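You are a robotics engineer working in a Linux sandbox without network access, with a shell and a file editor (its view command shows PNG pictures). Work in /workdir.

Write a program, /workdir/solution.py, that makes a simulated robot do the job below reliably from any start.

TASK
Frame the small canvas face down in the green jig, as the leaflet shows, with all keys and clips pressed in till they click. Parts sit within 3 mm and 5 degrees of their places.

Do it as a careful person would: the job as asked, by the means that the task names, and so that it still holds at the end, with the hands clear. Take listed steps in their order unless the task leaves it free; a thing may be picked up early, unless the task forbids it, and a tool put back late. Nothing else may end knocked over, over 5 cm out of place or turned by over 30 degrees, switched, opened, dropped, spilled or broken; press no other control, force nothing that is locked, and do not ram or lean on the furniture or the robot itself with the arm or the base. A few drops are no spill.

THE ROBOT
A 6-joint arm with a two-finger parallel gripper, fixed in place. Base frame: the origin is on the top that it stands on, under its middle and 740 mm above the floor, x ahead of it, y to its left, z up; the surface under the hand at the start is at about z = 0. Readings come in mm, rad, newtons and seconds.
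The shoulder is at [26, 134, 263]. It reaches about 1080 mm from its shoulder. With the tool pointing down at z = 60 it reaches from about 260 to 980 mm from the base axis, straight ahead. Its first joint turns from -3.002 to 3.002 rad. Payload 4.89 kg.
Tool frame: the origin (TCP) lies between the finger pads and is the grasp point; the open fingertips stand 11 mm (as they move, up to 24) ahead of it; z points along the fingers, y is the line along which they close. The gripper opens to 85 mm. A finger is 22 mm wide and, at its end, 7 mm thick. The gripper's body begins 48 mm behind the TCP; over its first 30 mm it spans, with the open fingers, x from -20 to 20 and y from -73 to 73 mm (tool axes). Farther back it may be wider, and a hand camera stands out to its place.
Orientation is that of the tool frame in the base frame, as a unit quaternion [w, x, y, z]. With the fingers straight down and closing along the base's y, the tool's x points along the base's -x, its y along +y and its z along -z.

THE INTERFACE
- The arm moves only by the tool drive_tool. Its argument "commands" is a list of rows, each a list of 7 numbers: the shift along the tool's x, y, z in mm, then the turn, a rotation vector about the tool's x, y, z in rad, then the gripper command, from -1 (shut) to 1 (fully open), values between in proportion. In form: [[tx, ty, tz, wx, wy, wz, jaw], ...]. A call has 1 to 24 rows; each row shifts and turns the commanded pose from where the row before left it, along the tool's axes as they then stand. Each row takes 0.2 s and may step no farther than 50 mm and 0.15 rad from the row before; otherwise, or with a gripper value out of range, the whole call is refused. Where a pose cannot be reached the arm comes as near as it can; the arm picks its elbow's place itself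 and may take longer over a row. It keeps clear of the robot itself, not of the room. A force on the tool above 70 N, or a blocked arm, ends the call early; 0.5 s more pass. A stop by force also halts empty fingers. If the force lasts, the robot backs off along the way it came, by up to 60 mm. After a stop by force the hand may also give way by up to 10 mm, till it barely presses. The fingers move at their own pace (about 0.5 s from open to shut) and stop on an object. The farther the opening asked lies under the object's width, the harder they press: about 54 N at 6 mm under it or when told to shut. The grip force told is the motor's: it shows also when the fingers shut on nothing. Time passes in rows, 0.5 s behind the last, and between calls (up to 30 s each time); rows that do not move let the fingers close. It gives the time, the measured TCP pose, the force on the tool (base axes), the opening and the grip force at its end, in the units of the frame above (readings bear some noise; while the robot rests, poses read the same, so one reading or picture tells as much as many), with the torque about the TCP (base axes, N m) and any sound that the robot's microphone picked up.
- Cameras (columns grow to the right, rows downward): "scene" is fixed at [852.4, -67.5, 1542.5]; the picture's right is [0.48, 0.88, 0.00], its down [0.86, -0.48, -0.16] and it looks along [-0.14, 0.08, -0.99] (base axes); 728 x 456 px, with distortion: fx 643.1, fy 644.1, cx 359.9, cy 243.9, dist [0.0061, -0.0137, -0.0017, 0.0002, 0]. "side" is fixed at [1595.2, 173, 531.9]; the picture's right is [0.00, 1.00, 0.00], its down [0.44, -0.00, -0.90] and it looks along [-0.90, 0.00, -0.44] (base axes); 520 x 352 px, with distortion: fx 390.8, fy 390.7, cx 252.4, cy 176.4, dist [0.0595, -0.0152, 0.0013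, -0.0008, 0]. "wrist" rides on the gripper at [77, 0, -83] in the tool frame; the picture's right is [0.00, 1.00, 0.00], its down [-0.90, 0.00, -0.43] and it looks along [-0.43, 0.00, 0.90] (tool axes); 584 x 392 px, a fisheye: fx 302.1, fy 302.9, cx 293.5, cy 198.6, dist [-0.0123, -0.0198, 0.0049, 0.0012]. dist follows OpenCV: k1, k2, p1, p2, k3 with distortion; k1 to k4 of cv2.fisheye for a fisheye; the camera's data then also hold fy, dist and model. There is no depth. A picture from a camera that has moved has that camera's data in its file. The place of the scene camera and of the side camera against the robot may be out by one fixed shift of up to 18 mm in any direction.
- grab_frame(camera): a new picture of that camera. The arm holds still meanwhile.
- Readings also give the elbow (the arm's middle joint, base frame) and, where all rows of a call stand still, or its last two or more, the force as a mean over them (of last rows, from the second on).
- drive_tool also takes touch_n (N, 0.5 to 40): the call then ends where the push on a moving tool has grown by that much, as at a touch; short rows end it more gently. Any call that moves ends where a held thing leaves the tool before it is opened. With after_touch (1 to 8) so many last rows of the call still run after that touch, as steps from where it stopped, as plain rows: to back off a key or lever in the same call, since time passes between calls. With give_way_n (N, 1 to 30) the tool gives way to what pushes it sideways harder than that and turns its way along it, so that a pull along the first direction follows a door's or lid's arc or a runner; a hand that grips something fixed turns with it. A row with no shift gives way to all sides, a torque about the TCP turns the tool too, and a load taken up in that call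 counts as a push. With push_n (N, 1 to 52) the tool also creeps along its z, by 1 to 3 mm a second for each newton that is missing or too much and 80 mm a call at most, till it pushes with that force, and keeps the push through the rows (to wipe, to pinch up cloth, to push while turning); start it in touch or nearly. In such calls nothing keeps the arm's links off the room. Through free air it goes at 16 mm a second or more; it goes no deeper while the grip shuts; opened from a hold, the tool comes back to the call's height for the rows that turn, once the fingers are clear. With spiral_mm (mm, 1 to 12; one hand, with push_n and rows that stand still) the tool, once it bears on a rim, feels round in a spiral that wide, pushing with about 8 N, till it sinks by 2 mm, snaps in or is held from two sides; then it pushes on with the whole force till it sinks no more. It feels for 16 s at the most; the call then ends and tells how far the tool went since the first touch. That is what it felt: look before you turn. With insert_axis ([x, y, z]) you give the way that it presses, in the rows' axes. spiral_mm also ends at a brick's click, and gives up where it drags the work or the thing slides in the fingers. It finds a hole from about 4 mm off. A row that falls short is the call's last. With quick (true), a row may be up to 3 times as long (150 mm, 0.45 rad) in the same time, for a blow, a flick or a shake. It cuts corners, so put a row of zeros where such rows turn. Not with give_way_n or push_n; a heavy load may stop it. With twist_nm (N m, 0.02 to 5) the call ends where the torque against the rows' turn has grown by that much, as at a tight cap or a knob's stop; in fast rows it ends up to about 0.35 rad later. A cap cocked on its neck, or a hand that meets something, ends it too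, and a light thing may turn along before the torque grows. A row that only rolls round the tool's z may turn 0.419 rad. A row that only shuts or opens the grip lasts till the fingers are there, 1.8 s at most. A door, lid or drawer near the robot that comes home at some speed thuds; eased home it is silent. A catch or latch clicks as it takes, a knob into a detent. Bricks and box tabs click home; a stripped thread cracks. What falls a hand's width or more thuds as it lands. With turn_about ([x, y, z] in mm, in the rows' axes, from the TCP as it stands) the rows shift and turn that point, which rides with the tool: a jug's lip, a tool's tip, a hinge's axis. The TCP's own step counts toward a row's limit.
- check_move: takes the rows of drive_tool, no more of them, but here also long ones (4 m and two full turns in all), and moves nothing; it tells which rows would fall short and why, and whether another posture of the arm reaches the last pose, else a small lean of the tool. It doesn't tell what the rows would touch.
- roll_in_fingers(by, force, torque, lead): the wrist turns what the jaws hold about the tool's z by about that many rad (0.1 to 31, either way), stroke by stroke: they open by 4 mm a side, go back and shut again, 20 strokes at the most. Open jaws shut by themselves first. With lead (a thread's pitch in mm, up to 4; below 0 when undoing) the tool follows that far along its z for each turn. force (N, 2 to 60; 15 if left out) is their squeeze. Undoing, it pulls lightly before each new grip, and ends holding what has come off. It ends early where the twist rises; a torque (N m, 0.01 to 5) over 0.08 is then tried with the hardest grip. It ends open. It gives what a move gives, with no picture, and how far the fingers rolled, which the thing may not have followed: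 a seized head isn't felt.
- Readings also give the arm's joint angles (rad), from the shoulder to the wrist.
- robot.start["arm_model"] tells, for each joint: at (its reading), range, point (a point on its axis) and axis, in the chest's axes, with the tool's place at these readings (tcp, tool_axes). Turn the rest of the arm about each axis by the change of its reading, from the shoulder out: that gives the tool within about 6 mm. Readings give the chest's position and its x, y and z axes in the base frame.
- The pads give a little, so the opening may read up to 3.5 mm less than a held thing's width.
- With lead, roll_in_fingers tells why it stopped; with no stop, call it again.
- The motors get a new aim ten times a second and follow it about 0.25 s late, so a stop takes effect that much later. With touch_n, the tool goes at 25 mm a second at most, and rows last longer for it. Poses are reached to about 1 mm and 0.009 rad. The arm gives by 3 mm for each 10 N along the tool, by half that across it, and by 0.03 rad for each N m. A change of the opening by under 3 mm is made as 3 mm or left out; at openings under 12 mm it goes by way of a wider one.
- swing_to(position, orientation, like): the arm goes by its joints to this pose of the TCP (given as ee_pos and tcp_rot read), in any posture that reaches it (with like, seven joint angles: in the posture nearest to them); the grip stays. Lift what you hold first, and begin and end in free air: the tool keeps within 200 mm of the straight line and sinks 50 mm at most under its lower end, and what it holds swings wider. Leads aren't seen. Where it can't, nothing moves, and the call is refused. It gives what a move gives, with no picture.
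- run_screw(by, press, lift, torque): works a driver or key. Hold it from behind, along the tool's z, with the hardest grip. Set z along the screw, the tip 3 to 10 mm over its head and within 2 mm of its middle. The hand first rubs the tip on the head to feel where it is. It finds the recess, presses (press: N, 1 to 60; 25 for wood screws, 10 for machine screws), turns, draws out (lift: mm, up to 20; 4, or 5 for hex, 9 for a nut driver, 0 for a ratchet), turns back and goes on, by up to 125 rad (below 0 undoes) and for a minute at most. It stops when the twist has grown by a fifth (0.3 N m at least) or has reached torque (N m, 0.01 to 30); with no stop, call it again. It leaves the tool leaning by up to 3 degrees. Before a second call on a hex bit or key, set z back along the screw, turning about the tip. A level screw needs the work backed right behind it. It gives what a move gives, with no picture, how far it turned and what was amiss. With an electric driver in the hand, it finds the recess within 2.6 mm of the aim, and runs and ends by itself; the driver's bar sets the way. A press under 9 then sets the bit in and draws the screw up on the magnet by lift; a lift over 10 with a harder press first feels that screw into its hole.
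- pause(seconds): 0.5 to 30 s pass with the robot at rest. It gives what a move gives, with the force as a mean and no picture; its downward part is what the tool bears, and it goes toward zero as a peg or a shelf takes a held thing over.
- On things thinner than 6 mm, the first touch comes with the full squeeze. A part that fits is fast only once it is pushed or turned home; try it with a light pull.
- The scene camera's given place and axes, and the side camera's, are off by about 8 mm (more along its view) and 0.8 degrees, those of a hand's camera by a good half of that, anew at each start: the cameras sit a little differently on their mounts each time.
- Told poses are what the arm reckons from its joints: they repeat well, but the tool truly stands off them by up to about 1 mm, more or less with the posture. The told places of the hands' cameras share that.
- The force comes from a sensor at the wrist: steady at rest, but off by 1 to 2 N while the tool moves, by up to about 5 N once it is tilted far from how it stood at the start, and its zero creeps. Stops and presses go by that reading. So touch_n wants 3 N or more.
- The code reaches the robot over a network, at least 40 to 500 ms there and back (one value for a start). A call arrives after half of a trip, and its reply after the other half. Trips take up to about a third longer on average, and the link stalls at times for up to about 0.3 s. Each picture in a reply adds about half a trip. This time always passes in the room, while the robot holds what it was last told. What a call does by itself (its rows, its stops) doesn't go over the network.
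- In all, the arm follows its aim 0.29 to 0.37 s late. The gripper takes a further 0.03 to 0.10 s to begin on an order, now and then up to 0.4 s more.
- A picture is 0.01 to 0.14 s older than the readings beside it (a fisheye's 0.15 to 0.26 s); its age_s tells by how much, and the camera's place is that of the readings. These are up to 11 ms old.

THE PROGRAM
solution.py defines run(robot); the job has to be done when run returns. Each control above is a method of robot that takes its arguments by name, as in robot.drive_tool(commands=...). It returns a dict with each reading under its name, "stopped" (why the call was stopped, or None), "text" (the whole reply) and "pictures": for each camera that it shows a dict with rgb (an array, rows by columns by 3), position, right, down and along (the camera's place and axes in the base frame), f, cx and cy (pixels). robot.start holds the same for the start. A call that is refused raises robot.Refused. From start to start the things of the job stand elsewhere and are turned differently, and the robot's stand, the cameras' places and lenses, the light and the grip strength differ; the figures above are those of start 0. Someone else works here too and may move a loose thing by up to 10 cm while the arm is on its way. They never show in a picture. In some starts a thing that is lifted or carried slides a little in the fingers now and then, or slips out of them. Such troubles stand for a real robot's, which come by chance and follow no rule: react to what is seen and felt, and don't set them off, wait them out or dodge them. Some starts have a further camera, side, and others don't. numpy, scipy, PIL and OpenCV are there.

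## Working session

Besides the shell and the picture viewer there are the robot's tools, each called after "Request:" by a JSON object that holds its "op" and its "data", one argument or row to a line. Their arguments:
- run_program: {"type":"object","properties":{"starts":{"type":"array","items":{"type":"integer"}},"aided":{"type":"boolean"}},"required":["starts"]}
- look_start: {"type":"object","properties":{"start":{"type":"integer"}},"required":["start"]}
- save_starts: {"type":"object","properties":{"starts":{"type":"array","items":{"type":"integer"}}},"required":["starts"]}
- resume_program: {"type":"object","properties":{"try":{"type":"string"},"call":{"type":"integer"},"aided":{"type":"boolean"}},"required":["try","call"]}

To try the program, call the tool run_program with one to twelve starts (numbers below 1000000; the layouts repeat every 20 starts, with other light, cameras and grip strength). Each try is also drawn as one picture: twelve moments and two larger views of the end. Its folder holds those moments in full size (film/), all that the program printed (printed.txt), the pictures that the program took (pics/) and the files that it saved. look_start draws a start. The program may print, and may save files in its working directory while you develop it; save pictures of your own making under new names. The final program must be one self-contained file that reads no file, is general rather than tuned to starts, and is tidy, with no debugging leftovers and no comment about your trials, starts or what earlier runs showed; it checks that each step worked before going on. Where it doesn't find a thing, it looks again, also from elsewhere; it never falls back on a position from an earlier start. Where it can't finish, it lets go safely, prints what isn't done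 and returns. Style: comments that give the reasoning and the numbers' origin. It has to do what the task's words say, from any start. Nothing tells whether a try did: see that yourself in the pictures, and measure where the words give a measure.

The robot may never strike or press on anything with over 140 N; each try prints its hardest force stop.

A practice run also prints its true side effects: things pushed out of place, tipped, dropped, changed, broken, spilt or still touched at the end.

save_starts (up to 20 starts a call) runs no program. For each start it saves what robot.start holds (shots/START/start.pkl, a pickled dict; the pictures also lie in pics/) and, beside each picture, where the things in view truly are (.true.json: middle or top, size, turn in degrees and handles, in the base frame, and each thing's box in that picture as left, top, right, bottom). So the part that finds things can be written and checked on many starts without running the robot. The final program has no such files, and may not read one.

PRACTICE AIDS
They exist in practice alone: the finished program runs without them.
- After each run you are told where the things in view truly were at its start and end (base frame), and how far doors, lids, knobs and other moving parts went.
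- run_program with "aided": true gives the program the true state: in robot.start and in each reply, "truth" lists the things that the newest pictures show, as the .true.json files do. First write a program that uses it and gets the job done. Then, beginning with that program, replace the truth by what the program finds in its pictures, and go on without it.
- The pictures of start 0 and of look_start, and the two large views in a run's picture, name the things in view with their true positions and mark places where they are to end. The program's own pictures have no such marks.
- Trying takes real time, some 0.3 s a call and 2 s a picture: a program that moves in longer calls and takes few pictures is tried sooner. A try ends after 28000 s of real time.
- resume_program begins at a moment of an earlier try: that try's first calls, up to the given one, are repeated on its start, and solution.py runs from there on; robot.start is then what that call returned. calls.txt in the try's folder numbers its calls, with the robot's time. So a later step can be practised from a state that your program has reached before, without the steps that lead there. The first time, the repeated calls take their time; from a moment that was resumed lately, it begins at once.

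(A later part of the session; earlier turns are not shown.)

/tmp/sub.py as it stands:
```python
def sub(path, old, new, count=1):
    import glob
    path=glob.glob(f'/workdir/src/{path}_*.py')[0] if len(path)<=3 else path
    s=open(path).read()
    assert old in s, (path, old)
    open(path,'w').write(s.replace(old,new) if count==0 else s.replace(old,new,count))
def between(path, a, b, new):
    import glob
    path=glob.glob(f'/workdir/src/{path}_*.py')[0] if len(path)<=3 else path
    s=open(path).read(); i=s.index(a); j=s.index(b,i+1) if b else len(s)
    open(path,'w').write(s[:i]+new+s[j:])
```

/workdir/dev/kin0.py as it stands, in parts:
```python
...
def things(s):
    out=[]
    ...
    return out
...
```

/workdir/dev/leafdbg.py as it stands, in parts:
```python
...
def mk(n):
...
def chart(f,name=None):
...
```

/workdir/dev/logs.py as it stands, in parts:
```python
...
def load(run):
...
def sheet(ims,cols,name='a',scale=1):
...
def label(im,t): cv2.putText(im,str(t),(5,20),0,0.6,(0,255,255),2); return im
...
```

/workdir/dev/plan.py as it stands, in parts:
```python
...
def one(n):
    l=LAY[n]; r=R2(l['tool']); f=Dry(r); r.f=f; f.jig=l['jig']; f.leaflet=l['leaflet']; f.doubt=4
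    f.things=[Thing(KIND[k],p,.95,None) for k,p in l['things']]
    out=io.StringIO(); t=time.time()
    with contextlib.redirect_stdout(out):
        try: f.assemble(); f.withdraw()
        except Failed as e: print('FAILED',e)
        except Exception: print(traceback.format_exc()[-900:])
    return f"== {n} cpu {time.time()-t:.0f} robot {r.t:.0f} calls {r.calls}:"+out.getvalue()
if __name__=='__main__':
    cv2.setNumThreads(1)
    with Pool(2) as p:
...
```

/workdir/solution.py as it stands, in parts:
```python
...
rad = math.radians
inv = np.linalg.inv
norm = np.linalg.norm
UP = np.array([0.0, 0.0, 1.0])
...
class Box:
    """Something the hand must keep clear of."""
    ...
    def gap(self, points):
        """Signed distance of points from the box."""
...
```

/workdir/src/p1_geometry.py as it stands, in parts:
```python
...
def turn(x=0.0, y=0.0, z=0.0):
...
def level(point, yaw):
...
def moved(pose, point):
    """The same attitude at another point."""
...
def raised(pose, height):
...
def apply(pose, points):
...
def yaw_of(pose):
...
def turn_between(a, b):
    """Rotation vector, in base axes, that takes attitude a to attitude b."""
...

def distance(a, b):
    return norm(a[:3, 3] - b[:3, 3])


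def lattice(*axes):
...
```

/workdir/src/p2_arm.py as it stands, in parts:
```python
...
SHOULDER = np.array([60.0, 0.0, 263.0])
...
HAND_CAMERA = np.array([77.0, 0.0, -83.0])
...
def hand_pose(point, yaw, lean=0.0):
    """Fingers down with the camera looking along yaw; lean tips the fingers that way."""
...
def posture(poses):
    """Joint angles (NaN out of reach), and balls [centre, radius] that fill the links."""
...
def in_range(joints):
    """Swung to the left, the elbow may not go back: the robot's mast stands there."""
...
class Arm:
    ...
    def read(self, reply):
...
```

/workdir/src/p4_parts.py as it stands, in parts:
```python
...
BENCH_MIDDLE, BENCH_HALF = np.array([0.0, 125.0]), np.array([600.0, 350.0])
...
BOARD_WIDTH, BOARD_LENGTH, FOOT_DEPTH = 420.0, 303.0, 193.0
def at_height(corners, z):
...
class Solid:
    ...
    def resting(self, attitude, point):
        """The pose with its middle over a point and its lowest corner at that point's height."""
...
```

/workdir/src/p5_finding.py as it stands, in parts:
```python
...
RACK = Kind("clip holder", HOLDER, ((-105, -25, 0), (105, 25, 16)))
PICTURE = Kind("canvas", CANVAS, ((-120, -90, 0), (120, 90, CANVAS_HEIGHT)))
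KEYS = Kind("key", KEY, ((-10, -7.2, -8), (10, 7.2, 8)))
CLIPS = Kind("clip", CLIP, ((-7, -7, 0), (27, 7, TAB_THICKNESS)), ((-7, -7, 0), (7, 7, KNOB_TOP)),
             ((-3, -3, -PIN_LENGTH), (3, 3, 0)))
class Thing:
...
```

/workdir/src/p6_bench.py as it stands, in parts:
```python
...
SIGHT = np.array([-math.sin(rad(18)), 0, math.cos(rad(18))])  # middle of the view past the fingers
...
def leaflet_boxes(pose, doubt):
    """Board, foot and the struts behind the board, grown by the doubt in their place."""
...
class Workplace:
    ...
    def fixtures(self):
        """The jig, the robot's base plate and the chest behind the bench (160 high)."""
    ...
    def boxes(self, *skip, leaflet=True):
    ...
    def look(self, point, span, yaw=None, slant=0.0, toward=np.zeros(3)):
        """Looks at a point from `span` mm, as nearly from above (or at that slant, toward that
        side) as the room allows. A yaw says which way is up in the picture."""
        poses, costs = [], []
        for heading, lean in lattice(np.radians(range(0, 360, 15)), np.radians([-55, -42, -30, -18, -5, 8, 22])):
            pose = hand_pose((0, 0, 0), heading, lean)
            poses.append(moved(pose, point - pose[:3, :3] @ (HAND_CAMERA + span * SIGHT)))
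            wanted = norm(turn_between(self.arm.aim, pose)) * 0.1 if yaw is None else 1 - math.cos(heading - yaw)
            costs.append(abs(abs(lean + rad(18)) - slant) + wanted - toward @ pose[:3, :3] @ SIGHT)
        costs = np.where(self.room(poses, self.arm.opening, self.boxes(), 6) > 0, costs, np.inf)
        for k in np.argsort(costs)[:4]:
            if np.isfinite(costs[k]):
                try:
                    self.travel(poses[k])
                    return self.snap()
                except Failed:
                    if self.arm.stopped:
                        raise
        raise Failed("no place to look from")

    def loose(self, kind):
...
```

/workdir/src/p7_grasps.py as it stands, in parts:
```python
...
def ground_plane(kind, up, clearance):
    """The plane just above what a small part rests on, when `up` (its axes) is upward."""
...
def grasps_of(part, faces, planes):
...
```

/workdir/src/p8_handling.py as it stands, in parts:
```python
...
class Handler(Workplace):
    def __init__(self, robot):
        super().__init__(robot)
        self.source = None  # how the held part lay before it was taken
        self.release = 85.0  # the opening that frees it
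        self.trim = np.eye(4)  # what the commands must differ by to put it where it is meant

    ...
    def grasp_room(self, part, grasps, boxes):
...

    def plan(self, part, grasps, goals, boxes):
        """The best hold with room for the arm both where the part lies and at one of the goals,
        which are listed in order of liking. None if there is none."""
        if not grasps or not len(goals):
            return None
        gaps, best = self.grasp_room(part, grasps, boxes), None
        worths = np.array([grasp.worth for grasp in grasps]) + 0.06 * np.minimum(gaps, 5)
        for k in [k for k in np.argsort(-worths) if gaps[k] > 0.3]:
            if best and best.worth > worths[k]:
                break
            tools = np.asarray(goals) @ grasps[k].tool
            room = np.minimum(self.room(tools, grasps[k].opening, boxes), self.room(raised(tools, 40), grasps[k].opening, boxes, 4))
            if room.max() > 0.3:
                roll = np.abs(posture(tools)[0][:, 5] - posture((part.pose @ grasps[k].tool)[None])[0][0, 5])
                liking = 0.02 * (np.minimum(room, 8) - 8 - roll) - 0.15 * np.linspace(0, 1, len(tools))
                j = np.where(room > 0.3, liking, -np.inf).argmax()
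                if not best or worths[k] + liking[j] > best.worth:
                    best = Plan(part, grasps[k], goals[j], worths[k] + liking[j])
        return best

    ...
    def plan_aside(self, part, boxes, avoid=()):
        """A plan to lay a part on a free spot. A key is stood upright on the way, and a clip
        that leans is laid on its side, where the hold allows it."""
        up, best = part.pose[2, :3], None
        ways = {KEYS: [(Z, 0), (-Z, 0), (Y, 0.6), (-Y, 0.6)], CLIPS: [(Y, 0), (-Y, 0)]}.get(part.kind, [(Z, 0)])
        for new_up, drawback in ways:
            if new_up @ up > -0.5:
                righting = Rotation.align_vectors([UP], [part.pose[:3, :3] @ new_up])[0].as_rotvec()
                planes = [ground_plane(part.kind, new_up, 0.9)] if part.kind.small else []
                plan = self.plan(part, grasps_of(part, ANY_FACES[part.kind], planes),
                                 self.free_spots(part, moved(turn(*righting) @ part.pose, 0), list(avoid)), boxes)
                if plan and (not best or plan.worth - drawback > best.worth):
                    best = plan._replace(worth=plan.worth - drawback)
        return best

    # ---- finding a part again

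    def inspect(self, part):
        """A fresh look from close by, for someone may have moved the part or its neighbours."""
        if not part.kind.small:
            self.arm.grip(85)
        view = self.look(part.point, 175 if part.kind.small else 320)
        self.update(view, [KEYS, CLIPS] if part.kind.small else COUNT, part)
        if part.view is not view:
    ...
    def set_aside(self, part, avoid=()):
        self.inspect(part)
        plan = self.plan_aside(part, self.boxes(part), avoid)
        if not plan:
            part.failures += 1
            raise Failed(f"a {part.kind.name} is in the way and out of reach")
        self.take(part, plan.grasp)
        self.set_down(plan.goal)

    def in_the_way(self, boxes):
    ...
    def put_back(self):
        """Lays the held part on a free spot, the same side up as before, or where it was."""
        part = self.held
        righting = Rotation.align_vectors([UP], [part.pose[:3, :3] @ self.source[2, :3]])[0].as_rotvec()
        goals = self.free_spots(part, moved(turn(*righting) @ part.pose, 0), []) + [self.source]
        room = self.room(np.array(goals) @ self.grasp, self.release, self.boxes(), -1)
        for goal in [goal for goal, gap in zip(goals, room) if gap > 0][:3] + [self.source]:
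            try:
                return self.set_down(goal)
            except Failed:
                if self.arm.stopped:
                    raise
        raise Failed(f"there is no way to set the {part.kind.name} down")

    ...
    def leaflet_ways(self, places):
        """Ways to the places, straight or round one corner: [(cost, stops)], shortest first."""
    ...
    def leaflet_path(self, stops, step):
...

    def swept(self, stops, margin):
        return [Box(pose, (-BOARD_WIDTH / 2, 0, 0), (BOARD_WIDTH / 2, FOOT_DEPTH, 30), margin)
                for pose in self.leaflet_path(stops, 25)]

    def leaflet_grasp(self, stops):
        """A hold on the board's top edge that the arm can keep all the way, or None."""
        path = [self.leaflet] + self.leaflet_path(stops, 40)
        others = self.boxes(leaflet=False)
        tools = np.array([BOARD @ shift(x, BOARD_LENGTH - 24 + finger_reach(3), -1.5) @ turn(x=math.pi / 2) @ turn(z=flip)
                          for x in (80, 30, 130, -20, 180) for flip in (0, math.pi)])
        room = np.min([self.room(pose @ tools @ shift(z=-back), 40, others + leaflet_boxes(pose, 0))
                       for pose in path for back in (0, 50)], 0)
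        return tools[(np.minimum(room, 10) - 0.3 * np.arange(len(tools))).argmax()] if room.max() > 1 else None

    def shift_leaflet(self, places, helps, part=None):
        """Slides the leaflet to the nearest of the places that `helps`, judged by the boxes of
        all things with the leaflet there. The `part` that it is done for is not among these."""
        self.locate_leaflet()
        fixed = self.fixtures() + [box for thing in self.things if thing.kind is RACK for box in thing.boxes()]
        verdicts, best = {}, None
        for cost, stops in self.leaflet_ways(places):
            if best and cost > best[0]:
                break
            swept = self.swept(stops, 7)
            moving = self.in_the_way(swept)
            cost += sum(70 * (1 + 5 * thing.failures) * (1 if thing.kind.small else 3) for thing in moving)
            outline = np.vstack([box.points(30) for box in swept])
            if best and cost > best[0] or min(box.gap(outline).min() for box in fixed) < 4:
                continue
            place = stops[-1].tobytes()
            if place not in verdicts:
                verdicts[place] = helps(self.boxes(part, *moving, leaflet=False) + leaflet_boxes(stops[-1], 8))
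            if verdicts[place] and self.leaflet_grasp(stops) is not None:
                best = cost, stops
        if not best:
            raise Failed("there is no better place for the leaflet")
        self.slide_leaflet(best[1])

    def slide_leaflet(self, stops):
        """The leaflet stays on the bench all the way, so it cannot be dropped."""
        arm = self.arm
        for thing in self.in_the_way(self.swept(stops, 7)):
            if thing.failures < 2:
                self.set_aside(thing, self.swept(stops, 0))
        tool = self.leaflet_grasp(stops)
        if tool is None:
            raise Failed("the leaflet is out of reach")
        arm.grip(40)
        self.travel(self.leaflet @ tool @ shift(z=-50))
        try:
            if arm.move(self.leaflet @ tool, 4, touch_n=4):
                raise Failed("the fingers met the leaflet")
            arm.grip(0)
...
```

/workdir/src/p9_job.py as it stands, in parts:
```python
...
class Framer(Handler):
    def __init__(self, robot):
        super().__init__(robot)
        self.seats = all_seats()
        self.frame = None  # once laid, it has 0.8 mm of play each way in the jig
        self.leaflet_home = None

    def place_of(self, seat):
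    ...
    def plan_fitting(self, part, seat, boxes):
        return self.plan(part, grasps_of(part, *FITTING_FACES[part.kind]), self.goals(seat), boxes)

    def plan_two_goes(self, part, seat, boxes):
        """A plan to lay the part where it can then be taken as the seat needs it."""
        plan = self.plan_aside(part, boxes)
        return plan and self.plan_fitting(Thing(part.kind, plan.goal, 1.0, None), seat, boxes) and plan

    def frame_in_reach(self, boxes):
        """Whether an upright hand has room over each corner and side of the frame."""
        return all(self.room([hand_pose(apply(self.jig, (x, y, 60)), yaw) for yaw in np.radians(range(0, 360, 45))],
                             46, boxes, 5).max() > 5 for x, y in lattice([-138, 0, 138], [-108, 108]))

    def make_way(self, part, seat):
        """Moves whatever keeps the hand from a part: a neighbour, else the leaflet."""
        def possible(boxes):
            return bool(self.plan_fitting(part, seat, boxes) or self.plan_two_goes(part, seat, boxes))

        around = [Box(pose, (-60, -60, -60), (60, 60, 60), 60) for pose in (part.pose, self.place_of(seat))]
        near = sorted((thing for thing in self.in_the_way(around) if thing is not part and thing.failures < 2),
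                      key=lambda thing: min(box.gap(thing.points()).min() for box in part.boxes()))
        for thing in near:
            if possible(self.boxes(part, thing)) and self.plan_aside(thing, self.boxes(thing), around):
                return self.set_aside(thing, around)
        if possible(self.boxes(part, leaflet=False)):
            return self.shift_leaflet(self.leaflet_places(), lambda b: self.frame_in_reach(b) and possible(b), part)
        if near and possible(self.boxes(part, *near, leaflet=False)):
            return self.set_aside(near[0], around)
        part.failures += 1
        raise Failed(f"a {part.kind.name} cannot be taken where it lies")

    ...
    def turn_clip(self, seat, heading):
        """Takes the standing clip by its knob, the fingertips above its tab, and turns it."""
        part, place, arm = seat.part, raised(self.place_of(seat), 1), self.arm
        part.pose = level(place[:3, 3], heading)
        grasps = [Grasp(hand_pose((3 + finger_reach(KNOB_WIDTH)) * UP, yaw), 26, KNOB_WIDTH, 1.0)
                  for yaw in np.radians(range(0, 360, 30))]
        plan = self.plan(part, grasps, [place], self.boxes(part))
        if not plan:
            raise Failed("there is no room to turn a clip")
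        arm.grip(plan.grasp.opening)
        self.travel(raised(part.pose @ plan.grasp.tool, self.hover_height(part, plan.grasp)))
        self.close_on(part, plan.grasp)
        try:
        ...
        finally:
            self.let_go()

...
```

```bash
cd /workdir; python3 - <<'EOF'
exec(open('/tmp/sub.py').read())
sub('p9','(x, y, 60)), yaw)','(x, y, 95)), yaw)')
between('p9','''        plan = self.plan_aside(part, boxes)
        return plan and''','    def frame_in_reach','''        for near in (part.point, *apply(self.jig, [(270, 40, 0), (270, -130, 0), (-260, -60, 0)])):
            plan = self.plan_aside(part, boxes, near)
            if plan and self.plan_fitting(Thing(part.kind, plan.goal, 1.0, None), seat, boxes):
                return plan
        return None

''')
sub('p9','self.plan_aside(thing, self.boxes(thing), around)','self.plan_aside(thing, self.boxes(thing), thing.point, around)')
between('p8','    def plan(self, part','    # ---- finding a part again','''    def reachable(self, part, grasps, boxes):
        """The holds with room for the arm where the part lies, best first; room adds to their worth."""
        gaps = self.grasp_room(part, grasps, boxes) if grasps else []
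        grasps = [g._replace(worth=g.worth + 0.06 * min(gap, 5)) for g, gap in zip(grasps, gaps) if gap > 0.3]
        return sorted(grasps, key=lambda grasp: -grasp.worth)

    def plan(self, part, grasps, goals, boxes):
        """The best of the reachable holds that also has room at one of the goals, which are
        listed in order of liking. None if there is none."""
        best = None
        for grasp in grasps[:60] if len(goals) else ():
            if best and best.worth > grasp.worth - 0.03:
                break
            tools = np.asarray(goals) @ grasp.tool
            room = np.minimum(self.room(tools, grasp.opening, boxes), self.room(raised(tools, 40), grasp.opening, boxes, 4))
            if room.max() > 0.3:
                roll = np.abs(posture(tools)[0][:, 5] - posture((part.pose @ grasp.tool)[None])[0][0, 5])
                liking = 0.02 * (np.minimum(room, 8) - 8 - roll) - 0.15 * np.linspace(0, 1, len(tools))
                k = np.where(room > 0.3, liking, -np.inf).argmax()
                if not best or grasp.worth + liking[k] > best.worth:
                    best = Plan(part, grasp, goals[k], grasp.worth + liking[k])
        return best

    def free_spots(self, part, attitude, near, boxes, avoid=()):
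        """Poses on the bare bench, nearest first, where the part can be taken from any side."""
        points = apply(self.jig, at_height(lattice(np.arange(-540, 541, 30), np.arange(-170, 421, 30)), 0))
        taken = boxes + list(avoid)
        reach = norm((points - SHOULDER)[:, :2], axis=1)
        clear = np.min([box.gap(points + 8 * UP) for box in taken], 0)
        points = sorted(points[(reach > 370) & (reach < 840) & (clear > 42)], key=lambda point: norm(point - near))
        poses = []
        for point in points:
            bearing = math.atan2(*(point - SHOULDER)[1::-1])
            if self.room([hand_pose(point + 30 * UP, bearing + yaw) for yaw in (-1.6, 0, 1.6)], 32, boxes).min() < 0:
                continue
            for yaw in np.radians([0, 30, -30, 60, -60, 90, -90, 135, -135, 180]):
                if part.kind.small:
                    poses.append(part.kind.look.resting(turn(z=yaw) @ attitude, point))
                    continue
                pose = level(point, yaw_of(attitude) + yaw)
                spots = part.points(pose)
                if (np.all(np.abs(apply(inv(self.jig), spots)[:, :2] - BENCH_MIDDLE) < BENCH_HALF - 20)
                        and all(box.gap(spots).min() > 20 for box in taken)):
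                    poses.append(pose)
            if len(poses) >= 40:
                break
        return poses

    def plan_aside(self, part, boxes, near, avoid=()):
        """A plan to lay a part on a free spot near a point. A key is stood upright on the way,
        and a clip that leans is laid on its side, where the hold allows it."""
        up, best = part.pose[2, :3], None
        ways = {KEYS: [(Z, 0), (-Z, 0), (Y, 0.6), (-Y, 0.6)], CLIPS: [(Y, 0), (-Y, 0)]}.get(part.kind, [(Z, 0)])
        for new_up, drawback in ways:
            if new_up @ up < -0.5 or best and drawback:
                continue
            planes = [ground_plane(part.kind, new_up, 0.9)] if part.kind.small else []
            grasps = self.reachable(part, grasps_of(part, ANY_FACES[part.kind], planes), boxes)
            plan = grasps and self.plan(part, grasps, self.free_spots(part, righted(part.pose, new_up), near, boxes, avoid), boxes)
            if plan and (not best or plan.worth > best.worth):
                best = plan
        return best

''')
sub('p8','[(Z, 0), (-Z, 0), (Y, 0.6), (-Y, 0.6)], CLIPS: [(Y, 0), (-Y, 0)]}.get(part.kind, [(Z, 0)])','[Z, -Z, Y, -Y], CLIPS: [Y, -Y]}.get(part.kind, [Z])')
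sub('p8','''        for new_up, drawback in ways:
            if new_up @ up < -0.5 or best and drawback:
''','''        for k, new_up in enumerate(ways):
            if new_up @ up < -0.5 or best and k > 1:
''')
sub('p8','self.plan_aside(part, self.boxes(part), avoid)','self.plan_aside(part, self.boxes(part), part.point, avoid)')
sub('p8','''        righting = Rotation.align_vectors([UP], [part.pose[:3, :3] @ self.source[2, :3]])[0].as_rotvec()
        goals = self.free_spots(part, moved(turn(*righting) @ part.pose, 0), []) + [self.source]
''','''        goals = self.free_spots(part, righted(part.pose, self.source[2, :3]), part.point, self.boxes()) + [self.source]
''')
sub('p1','def distance(a, b):','''def righted(pose, up):
    """The nearest attitude in which this direction of the pose's own axes points up."""
    attitude = np.eye(4)
    attitude[:3, :3] = Rotation.align_vectors([UP], [pose[:3, :3] @ up])[0].as_matrix() @ pose[:3, :3]
    return attitude


def distance(a, b):''')
sub('p9','''        return self.plan(part, grasps_of(part, *FITTING_FACES[part.kind]), self.goals(seat), boxes)''','''        grasps = self.reachable(part, grasps_of(part, *FITTING_FACES[part.kind]), boxes)
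        return self.plan(part, grasps, self.goals(seat), boxes)''')
sub('p9','plan = self.plan(part, grasps, [place], self.boxes(part))','plan = self.plan(part, self.reachable(part, grasps, self.boxes(part)), [place], self.boxes(part))')
sub('/workdir/dev/plan.py',"if __name__=='__main__':","TRIES=2\nif __name__=='__main__':")
EOF
export OMP_NUM_THREADS=1 OPENBLAS_NUM_THREADS=1; timeout 570 python3 dev/plan.py
```

```text
== 0 cpu 4 robot 353 calls 160: LEAF [([-57.0, 248.0], 3), ([-50.0, 245.0], -6)] [lo 1.22 0 [lo 1.12 0 [sh 1.22 0 [sh 0.94 15 [ke 0.95 0 [ke 0.95 0 [ke 0.95 0trying again: no place to look from
trying again: no place to look from
FAILED no place to look from

== 1 cpu 10 robot 723 calls 350: [lo 1.22 0 [lo 1.04 0 [sh 1.22 0 [sh 1.22 0 [ke 0.95 0 [ke 0.95 0 [ke 0.86 0 LEAF [([0.0, 272.0], 0), ([45.0, 272.0], 0)] [ke 1.11 45 aside [525. 201.] [360. 310.] [ke 0.92 0 [ca 1.22 0 [cl 0.77 15 turn [cl 0.73 15 turn [cl 0.71 15 turn [cl 0.50 45 aside [555.  39.] [338.  34.] [cl 0.77 15 LEAF [([45.0, 272.0], 0), ([0.0, 272.0], 0)]
== 2 cpu 63 robot 448 calls 211: LEAF [([-75.0, 214.0], 10), ([-5.0, 245.0], -6)] [cl 1.30 0 aside [223. 264.] [279. 335.] [lo 1.22 0 [lo 0.94 15 [sh 1.22 0 [sh 1.04 0 [ke 0.95 0 [ke 0.95 0 [ke 0.95 0 [ke 0.83 0 [ca 0.75 15trying again: there is no better place for the leaflet
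trying again: there is no better place for the leaflet
FAILED there is no better place for the leaflet

== 3 cpu 60 robot 386 calls 172: LEAF [([-48.0, 224.0], 3), ([-33.0, 239.0], 3)]trying again: a clip is in the way and out of reach
 LEAF [([-48.0, 224.0], 3), ([-33.0, 239.0], 3)]trying again: a clip is in the way and out of reach
 LEAF [([-48.0, 224.0], 3), ([-33.0, 239.0], 3)] [lo 1.22 0 [lo 0.94 15 [sh 1.22 0 [sh 1.04 0 [ke 0.95 0 [ke 0.74 0 [ke 0.37 30 aside [ 66. 165.] [210. 190.] [ke 0.92 0trying again: no place to look from
trying again: no place to look from
FAILED no place to look from

== 4 cpu 72 robot 348 calls 154: LEAF [([-86.0, 249.0], -4), ([-50.0, 245.0], -6)]trying again: a clip is in the way and out of reach
 LEAF [([-86.0, 249.0], -4), ([-50.0, 245.0], -6)]trying again: a clip is in the way and out of reach
 LEAF [([-86.0, 249.0], -4), ([-50.0, 245.0], -6)] [lo 1.22 0 [lo 1.04 0 [sh 1.22 0 [sh 0.94 15 [ke 0.95 0 [ke 0.54 45 aside [431.  86.] [270. 100.] [ke 0.92 0trying again: no place to look from
trying again: no place to look from
FAILED no place to look from

== 5 cpu 13 robot 752 calls 366: [lo 1.22 0 [lo 1.22 0 [sh 1.22 0 [sh 0.94 15 [ke 0.95 0 [ke 0.95 0 [ke 0.89 0 [ke 0.64 15 [ca 0.95 0 [cl 0.77 15 turn [cl 1.21 0 aside [230. 242.] [260. 251.] [cl 0.55 15 turn LEAF [([0.0, 272.0], 0), ([-15.0, 272.0], 0)] [cl 1.21 0 aside [274. 310.] [270.  30.] [cl 0.77 15 turn LEAF [([-15.0, 272.0], 0), ([-20.0, 185.0], 0)] [cl 0.65 30 aside [522. 239.] [276.  32.] [cl 0.77 15 LEAF [([-20.0, 185.0], 0), ([0.0, 272.0], 0)]
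== 6 cpu 7 robot 700 calls 348: [lo 1.04 0 [lo 1.04 0 [sh 1.22 0 [sh 1.22 0 [ke 0.95 0 [ke 0.95 0 [ke 0.95 0 [ke 0.95 0 [ca 1.04 0 aside [416. -85.] [-330.  -80.] [ca 1.19 0 [cl 0.77 15 turn [cl 0.77 15 turn [cl 0.77 15 turn LEAF [([-1.0, 271.0], 0), ([25.0, 275.0], 0)] [cl 0.64 15 aside [465. 105.] [380.  97.] [cl 0.77 15 LEAF [([25.0, 275.0], 0), ([-1.0, 271.0], 0)]
== 7 cpu 8 robot 708 calls 331: [lo 1.22 0 [lo 1.22 0 [sh 1.22 0 [sh 1.04 0 [ke 0.95 0 [ke 0.95 0 [ke 0.53 15 LEAF [([3.0, 265.0], 0), ([10.0, 275.0], 0)] [ke 1.23 15 aside [432. 136.] [390. 100.] [ke 0.92 0 [ca 1.21 0 [cl 0.77 15 turn [cl 0.77 15 turn [cl 0.68 15 turntrying again: a clip cannot be taken where it lies
trying again: a clip cannot be taken where it lies
FAILED a clip cannot be taken where it lies

== 8 cpu 6 robot 353 calls 160: LEAF [([-87.0, 209.0], 4), ([-12.0, 239.0], 4)] [lo 1.22 0 [lo 1.22 0 [sh 1.22 0 [sh 0.94 15 [ke 0.95 0 [ke 0.95 0 [ke 0.64 15trying again: no place to look from
trying again: no place to look from
FAILED no place to look from

== 9 cpu 2 robot 188 calls 96: [lo 1.22 0 [lo 1.20 0 [sh 1.22 0 [sh 1.22 0 [ke 0.95 0trying again: no place to look from
trying again: no place to look from
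FAILED no place to look from

== 10 cpu 6 robot 683 calls 329: [lo 1.22 0 [lo 0.81 15 [sh 1.04 0 [sh 0.94 15 [ke 0.95 0 [ke 0.95 0 [ke 0.95 0 [ke 0.95 0 [ca 1.22 0 [cl 0.77 15 turn [cl 0.77 15 turn [cl 0.65 30 aside [546. 120.] [369. 105.] [cl 0.77 15 turn [cl 0.86 15 aside [461. 248.] [370. 249.] [cl 0.77 15
== 12 cpu 8 robot 758 calls 368: [lo 1.22 0 [lo 0.94 15 [sh 1.22 0 [sh 1.22 0 [ke 0.95 0 [ke 0.95 0 [ke 0.95 0 [ke 0.75 0 [ca 1.06 0 [cl 0.77 15 turn [cl 1.21 0 aside [ 35. 224.] [202. 196.] [cl 0.77 15 turn LEAF [([11.0, 262.0], 1), ([40.0, 275.0], 0)] [cl 0.65 30 aside [496. 296.] [278.  46.] [cl 0.77 15 turn [cl 0.74 0 aside [177.  75.] [231.  67.] [cl 0.77 15 turn LEAF [([40.0, 275.0], 0), ([11.0, 262.0], 1)]
== 13 cpu 3 robot 250 calls 122: [lo 1.22 0 [lo 1.22 0 [sh 1.22 0 [sh 1.22 0 [ke 0.95 0 [ke 0.83 0trying again: no place to look from
trying again: no place to look from
FAILED no place to look from

== 14 cpu 8 robot 798 calls 354: [lo 1.22 0 [lo 1.11 0 [sh 1.22 0 [sh 1.04 0 [ke 0.95 0 [ke 0.95 0 [ke 0.83 0 [ke 0.62 0 [ca 0.73 15 [cl 0.77 15 turn [cl 0.77 15 turntrying again: a clip cannot be taken where it lies
 [cl 1.30 0 aside [352. 254.] [232.  46.] [cl 0.77 15 turntrying again: a clip cannot be taken where it lies
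trying again: a clip cannot be taken where it lies
FAILED a clip cannot be taken where it lies

== 15 cpu 4 robot 371 calls 169: LEAF [([-65.0, 260.0], 0), ([-35.0, 260.0], 0)] [lo 1.22 0 [lo 1.22 0 [sh 1.22 0 [sh 1.22 0 [ke 0.95 0 [ke 0.83 0 LEAF [([-35.0, 260.0], 0), ([-20.0, 260.0], 0)] [ke 0.56 15trying again: no place to look from
trying again: no place to look from
FAILED no place to look from

== 16 cpu 14 robot 724 calls 352: [lo 1.22 0 [lo 1.04 0 [sh 1.22 0 [sh 1.04 0 [ke 0.95 0 [ke 0.95 0 LEAF [([6.0, 262.0], 0), ([55.0, 260.0], 0)] [cl 1.30 0 aside [275. 301.] [333. 301.] [ke 0.62 15 [ke 1.03 45 aside [535. 218.] [420. 250.] [ke 0.92 0 [ca 1.22 0 [cl 1.25 22 [cl 0.77 15 turn [cl 0.77 15 turn [cl 1.30 0 aside [333. 301.] [333. 271.] [cl 0.53 15 LEAF [([55.0, 260.0], 0), ([6.0, 262.0], 0)]
== 17 cpu 3 robot 287 calls 135: LEAF [([-50.0, 244.0], -3), ([-50.0, 245.0], -6)] [lo 1.22 0 [lo 0.81 15 [sh 1.22 0 [sh 1.04 0 [ke 0.95 0 [ke 0.83 0trying again: no place to look from
trying again: no place to look from
FAILED no place to look from

== 18 cpu 168 robot 636 calls 262: LEAF [([-45.0, 213.0], 2), ([-5.0, 245.0], -6)]trying again: a key is in the way and out of reach
 LEAF [([-45.0, 213.0], 2), ([-5.0, 245.0], -6)]trying again: a key is in the way and out of reach
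 LEAF [([-45.0, 213.0], 2), ([-5.0, 245.0], -6)] [lo 1.22 0 [lo 1.22 0 [sh 1.22 0 [sh 1.04 0 [ke 0.95 0 LEAF [([-5.0, 245.0], -6), ([10.0, 275.0], 0)] [ke 0.37 30 aside [ 98. 161.] [ 60. 220.] [ke 0.92 0 [ke 1.13 15 aside [244. 296.] [270. 280.] [ke 0.64 15trying again: there is no better place for the leaflet
trying again: there is no better place for the leaflet
FAILED there is no better place for the leaflet

== 19 cpu 4 robot 641 calls 314: [lo 1.22 0 [lo 1.04 0 [sh 1.22 0 [sh 0.94 15 [ke 0.95 0 [ke 0.95 0 [ke 0.88 0 [ke 0.68 0 [ca 0.73 15 [cl 0.77 15 turn [cl 0.77 15 turn [cl 0.77 15 turn [cl 1.30 0 aside [ 228. -100.] [277.  47.] [cl 0.77 15
```

```bash
cd /workdir; python3 - <<'EOF'
exec(open('/tmp/sub.py').read())
between('p6','''        poses, costs = [], []
        for heading, lean in''','''        for k in np.argsort(costs)[:4]:''','''        poses, costs = [], []
        for heading, lean in lattice(np.radians(range(0, 360, 15)), np.radians([-68, -55, -42, -30, -18, -5, 8, 22])):
            pose = hand_pose((0, 0, 0), heading, lean)
            wanted = norm(turn_between(self.arm.aim, pose)) * 0.1 if yaw is None else 1 - math.cos(heading - yaw)
            for far in (1.0, 1.35, 1.8):
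                poses.append(moved(pose, point - pose[:3, :3] @ (HAND_CAMERA + far * span * SIGHT)))
                costs.append(abs(abs(lean + rad(18)) - slant) + wanted - toward @ pose[:3, :3] @ SIGHT + 1.2 * (far - 1))
        costs = np.where(self.room(poses, self.arm.opening, self.boxes(), 6) > 0, costs, np.inf)
''')
sub('p6','''side) as the room allows.''','''side) as the room allows, else from farther off.''')
between('p8','    def swept(self','    def leaflet_grasp','''    def swept(self, stops):
        return [Box(pose, (-BOARD_WIDTH / 2, 0, 0), (BOARD_WIDTH / 2, FOOT_DEPTH, 30))
                for pose in [self.leaflet] + self.leaflet_path(stops, 20)]

    def run_into(self, swept):
        """The loose parts that the leaflet would come too near to; it may move off from one."""
        gaps = [(thing, [box.gap(thing.points()).min() for box in swept])
                for thing in self.things if not thing.placed and norm(thing.point - swept[0].pose[:3, 3]) < 600]
        return [thing for thing, gap in gaps if min(gap) < min(6, gap[0] - 1)]

''')
between('p8','''        fixed = self.fixtures() + [box''','''            place = stops[-1].tobytes()''','''        fixed = self.fixtures() + [box for thing in self.things if thing.kind is RACK for box in thing.boxes()]
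        body = np.vstack([box.points(30) for box in leaflet_boxes(np.eye(4), 0)])

        def clearance(poses):
            points = np.vstack([apply(pose, body) for pose in poses])
            return np.array([box.gap(points).min() for box in fixed])

        least = np.minimum(np.minimum(clearance([self.leaflet]), clearance([self.leaflet_home])) - 1, 4)
        verdicts, best = {}, None
        for cost, stops in self.leaflet_ways(places):
            if best and cost > best[0]:
                break
            if not verdicts.get(stops[-1].tobytes(), True) or any(clearance(self.leaflet_path(stops, 30)) < least):
                continue
            moving = self.run_into(self.swept(stops))
            cost += sum(70 if thing.kind.small else 200 for thing in moving)
            if best and cost > best[0]:
                continue
''')
sub('p8','''        for thing in self.in_the_way(self.swept(stops, 7)):
            if thing.failures < 2:
                self.set_aside(thing, self.swept(stops, 0))
''','''        swept = self.swept(stops)
        for thing in self.run_into(swept):  # a part too close to it to be taken is pushed along
            if thing.failures < 2 and self.plan_aside(thing, self.boxes(thing), thing.point, swept):
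                self.set_aside(thing, swept)
''')
sub('p8','''        self.source = None ''','''        self.leaflet_home = None
        self.source = None ''')
sub('p9','''        self.leaflet_home = None
''','')
sub('/workdir/dev/plan.py',"        except Failed as e: print('FAILED',e)","        except Failed as e:\n            print('FAILED',e); pickle.dump(dict(things=[(t.kind.name,t.pose,t.placed) for t in f.things],leaflet=f.leaflet,aim=f.arm.aim),open(f'/tmp/fail{n}.pkl','wb'))")
EOF
export OMP_NUM_THREADS=1 OPENBLAS_NUM_THREADS=1; timeout 570 python3 dev/plan.py [0,2,3,4,7,8,9,13,14,15,17,18] | sed 's/\[lo [^[]*//g; s/\[sh [0-9. ]*//g; s/\[ke 0.95 0//g; s/\[cl 0.77 15 turn/c/g'
```

```text
== 0 cpu 120 robot 840 calls 376: LEAF [([-57.0, 248.0], 3), ([-50.0, 245.0], -6)]    LEAF [([-50.0, 245.0], -6), ([-5.0, 185.0], 6)] [cl 1.30 0 aside [ 47. 200.] [250.  39.] [cl 1.21 0 aside [186. 206.] [292. 256.] [ke 1.03 30 aside [527. 231.] [360. 250.] [ke 0.92 0 LEAF [([-5.0, 185.0], 6), ([-20.0, 200.0], -6)] [ca 0.57 30 aside [442. -43.] [-330.  -50.] [ca 1.19 0 c c [cl 0.58 15 aside [292. 256.] [326. 259.] ctrying again: there is no better place for the leaflet
trying again: there is no better place for the leaflet
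FAILED there is no better place for the leaflet

== 2 cpu 60 robot 448 calls 211: LEAF [([-75.0, 214.0], 10), ([-5.0, 245.0], -6)] [cl 1.30 0 aside [223. 264.] [279. 335.]    [ke 0.83 0 [ca 0.75 15trying again: there is no better place for the leaflet
trying again: there is no better place for the leaflet
FAILED there is no better place for the leaflet

== 3 cpu 101 robot 581 calls 273: LEAF [([-48.0, 224.0], 3), ([-65.0, 230.0], -6)]  [ke 0.74 0 LEAF [([-65.0, 230.0], -6), ([-65.0, 260.0], 0)] [ke 0.37 30 aside [ 66. 165.] [180. 220.] [ke 0.92 0 LEAF [([-65.0, 260.0], 0), ([10.0, 275.0], 0)] [ke 1.17 30 aside [540. 151.] [360. 250.] [ke 0.92 0 [ca 1.22 0 ctrying again: there is no better place for the leaflet
trying again: there is no better place for the leaflet
FAILED there is no better place for the leaflet

== 4 cpu 26 robot 430 calls 195: LEAF [([-86.0, 249.0], -4), ([-50.0, 245.0], -6)]  [ke 0.54 45 aside [431.  86.] [270. 100.] [ke 0.92 0 LEAF [([-50.0, 245.0], -6), ([10.0, 245.0], -6)] [ke 1.12 45 aside [512. 102.] [360. 250.] [ke 0.92 0trying again: no clear way
trying again: no clear way
FAILED no clear way

== 7 cpu 12 robot 708 calls 331:   [ke 0.53 15 LEAF [([3.0, 265.0], 0), ([10.0, 275.0], 0)] [ke 1.23 15 aside [432. 136.] [390. 100.] [ke 0.92 0 [ca 1.21 0 c c [cl 0.68 15 turntrying again: a clip cannot be taken where it lies
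trying again: a clip cannot be taken where it lies
FAILED a clip cannot be taken where it lies

== 8 cpu 30 robot 829 calls 378: LEAF [([-87.0, 209.0], 4), ([-12.0, 224.0], 4)] [ke 0.78 0 [ke 0.53 0 [ke 0.50 15 LEAF [([-12.0, 224.0], 4), ([10.0, 245.0], -6)] [ke 1.12 45 aside [517. 132.] [330. 100.] [ke 0.92 0 [ca 0.49 15 c c [cl 0.86 15 aside [270. 327.] [293. 258.] [cl 0.66 15 turn [cl 1.10 0 aside [377. 320.] [264.  32.] [cl 0.77 15 LEAF [([10.0, 245.0], -6), ([-87.0, 209.0], 4)]
== 9 cpu 20 robot 839 calls 375:  LEAF [([-59.0, 241.0], 7), ([-50.0, 245.0], -6)]  [ke 0.64 15 [ke 1.10 30 aside [465.  55.] [300.  40.] [ke 0.92 0 [ca 0.49 30 c ctrying again: a clip cannot be taken where it lies
 [cl 0.86 15 aside [274. 372.] [268.  50.] ctrying again: a clip cannot be taken where it lies
trying again: a clip cannot be taken where it lies
FAILED a clip cannot be taken where it lies

== 13 cpu 63 robot 792 calls 375:  [ke 0.83 0 LEAF [([-0.0, 218.0], 1), ([-0.0, 263.0], 1), ([120.0, 263.0], 1)] [ke 0.88 30 aside [532.   6.] [-240.  -20.] [ke 0.92 0 [ke 1.22 30 aside [496.  97.] [-240.  -20.] [ke 0.92 0 [ca 1.22 0 c [cl 0.53 15 turn [cl 0.71 15 aside [417. 362.] [217. 197.] [cl 1.21 0 aside [217. 197.] [217. 197.] [cl 1.21 0 aside [217. 197.] [217. 197.] [cl 1.21 0 aside [217. 197.] [217. 197.] [cl 1.21 0 aside [217. 197.] [217. 197.]trying again: no clip could be taken as it is needed
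 [cl 1.21 0 aside [217. 197.] [217. 197.] [cl 1.21 0 aside [217. 197.] [217. 197.] [cl 1.21 0 aside [217. 197.] [217. 197.] [cl 1.21 0 aside [217. 197.] [217. 197.] [cl 1.21 0 aside [217. 197.] [217. 197.]trying again: no clip could be taken as it is needed
FAILED no clip could be taken as it is needed

== 14 cpu 13 robot 798 calls 354:   [ke 0.83 0 [ke 0.62 0 [ca 0.73 15 c ctrying again: a clip cannot be taken where it lies
 [cl 1.30 0 aside [352. 254.] [232.  46.] ctrying again: a clip cannot be taken where it lies
trying again: a clip cannot be taken where it lies
FAILED a clip cannot be taken where it lies

== 15 cpu 29 robot 871 calls 392: LEAF [([-65.0, 260.0], 0), ([-35.0, 260.0], 0)]  [ke 0.83 0 LEAF [([-35.0, 260.0], 0), ([-20.0, 260.0], 0)] [ke 0.56 15 LEAF [([-20.0, 260.0], 0), ([10.0, 245.0], -6)] [ke 0.94 45 aside [528. 130.] [330. 100.] [ke 0.92 0 [ca 1.22 0 c [cl 1.21 0 aside [153. 180.] [245.  91.] c LEAF [([10.0, 245.0], -6), ([10.0, 245.0], 0)] [cl 0.40 30 aside [311. 333.] [265.  32.] ctrying again: a clip cannot be taken where it lies
trying again: a clip cannot be taken where it lies
FAILED a clip cannot be taken where it lies

== 17 cpu 16 robot 486 calls 213: LEAF [([-50.0, 244.0], -3), ([-50.0, 245.0], -6)]  [ke 0.83 0 LEAF [([-50.0, 245.0], -6), ([-5.0, 245.0], -6)] [ke 0.94 58 aside [505. 132.] [330. 100.] [ke 0.92 0trying again: a key cannot be taken where it lies
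trying again: a key cannot be taken where it lies
FAILED a key cannot be taken where it lies

== 18 cpu 136 robot 428 calls 195: LEAF [([-45.0, 213.0], 2), ([-5.0, 245.0], -6)]  LEAF [([-5.0, 245.0], -6), ([10.0, 275.0], 0)] [ke 0.37 30 aside [ 98. 161.] [ 60. 220.] [ke 0.92 0 [ke 1.13 15 aside [244. 296.] [270. 280.] [ke 0.64 15trying again: there is no better place for the leaflet
trying again: there is no better place for the leaflet
FAILED there is no better place for the leaflet
```

```bash
cd /workdir; cat > dev/why.py <<'EOF'
exec(open('dev/leafdbg.py').read().rsplit("if __name__",1)[0])
def failed(n):
    f=mk(n); d=pickle.load(open(f'/tmp/fail{n}.pkl','rb')); f.leaflet_home=f.leaflet; f.leaflet=d['leaflet']; f.arm.aim=f.arm.pose=d['aim']; f.robot.T=d['aim']; f.things=[]
    for k,p,pl in d['things']: t=Thing(KIND[k],p,.95,None); t.placed=pl; f.things.append(t)
    return f
if __name__=='__main__':
  ims=[]
  for n in eval(sys.argv[1]):
    f=failed(n); ims.append(label(chart(f),n))
    kind=next(k for k in (KEYS,PICTURE,CLIPS) if f.loose(k))
    for part in f.loose(kind):
        G=grasps_of(part,ANY_FACES[kind],[ground_plane(kind,part.pose[2,:3],.9)] if kind.small and abs(part.pose[2,:3]).max()>.98 else []); T=part.pose@np.array([g.tool for g in G])
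        ok=in_range(posture(T)[0])&in_range(posture(raised(T,45))[0])
        print(n,kind.name,apply(inv(f.jig),part.point).round(),'reach %.0f'%norm((part.point-SHOULDER)[:2]),'up',part.pose[2,:3],'grasps',len(G),'in range',ok.sum(),'no leaf',(f.grasp_room(part,G,f.boxes(part,leaflet=False))>.3).sum(),'leaf %.0f'%f.grasp_room(part,G,f.boxes(part)).max())
  sheet(ims,3,scale=.8)
EOF
export OMP_NUM_THREADS=1 OPENBLAS_NUM_THREADS=1; python3 dev/why.py [0,2,3,4,7,9,14,15,17,18]
```

```text
0 clip [225. 277.   7.] reach 683 up [ 0. -1.  0.] grasps 22 in range 20 no leaf 16 leaf -28
2 clip [270. 340.   6.] reach 678 up [ 0. -1.  0.] grasps 22 in range 22 no leaf 14 leaf -8
2 clip [320. 343.   7.] reach 729 up [ 0. -1.  0.] grasps 22 in range 21 no leaf 19 leaf 13
2 clip [516. 219.   7.] reach 927 up [ 0. -1.  0.] grasps 22 in range 2 no leaf 2 leaf -55
2 clip [214. 166.   7.] reach 636 up [ 0. -1.  0.] grasps 22 in range 22 no leaf 21 leaf 13
3 clip [172. 325.   7.] reach 634 up [ 0. -1.  0.] grasps 22 in range 19 no leaf 11 leaf -25
3 clip [395. 325.   7.] reach 856 up [ 0. -1.  0.] grasps 22 in range 14 no leaf 14 leaf 21
3 clip [537.  22.   7.] reach 1021 up [ 0. -1.  0.] grasps 22 in range 4 no leaf 3 leaf 40
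4 key [263. 395.   8.] reach 727 up [0. 0. 1.] grasps 72 in range 68 no leaf 33 leaf 5
7 clip [344. 178.  12.] reach 751 up [ 0.   -0.82 -0.57] grasps 12 in range 12 no leaf 0 leaf -5
9 clip [-38. 169.   7.] reach 476 up [ 0. -1.  0.] grasps 22 in range 22 no leaf 0 leaf -4
14 clip [289.  79.   7.] reach 816 up [ 0. -1.  0.] grasps 22 in range 19 no leaf 18 leaf 47
15 clip [ 68. 203.   7.] reach 535 up [ 0. -1.  0.] grasps 22 in range 19 no leaf 15 leaf 24
17 key [562. 123.   8.] reach 1034 up [0. 0. 1.] grasps 72 in range 2 no leaf 0 leaf -33
18 key [174. 282.   8.] reach 582 up [0. 0. 1.] grasps 72 in range 63 no leaf 44 leaf -4
```

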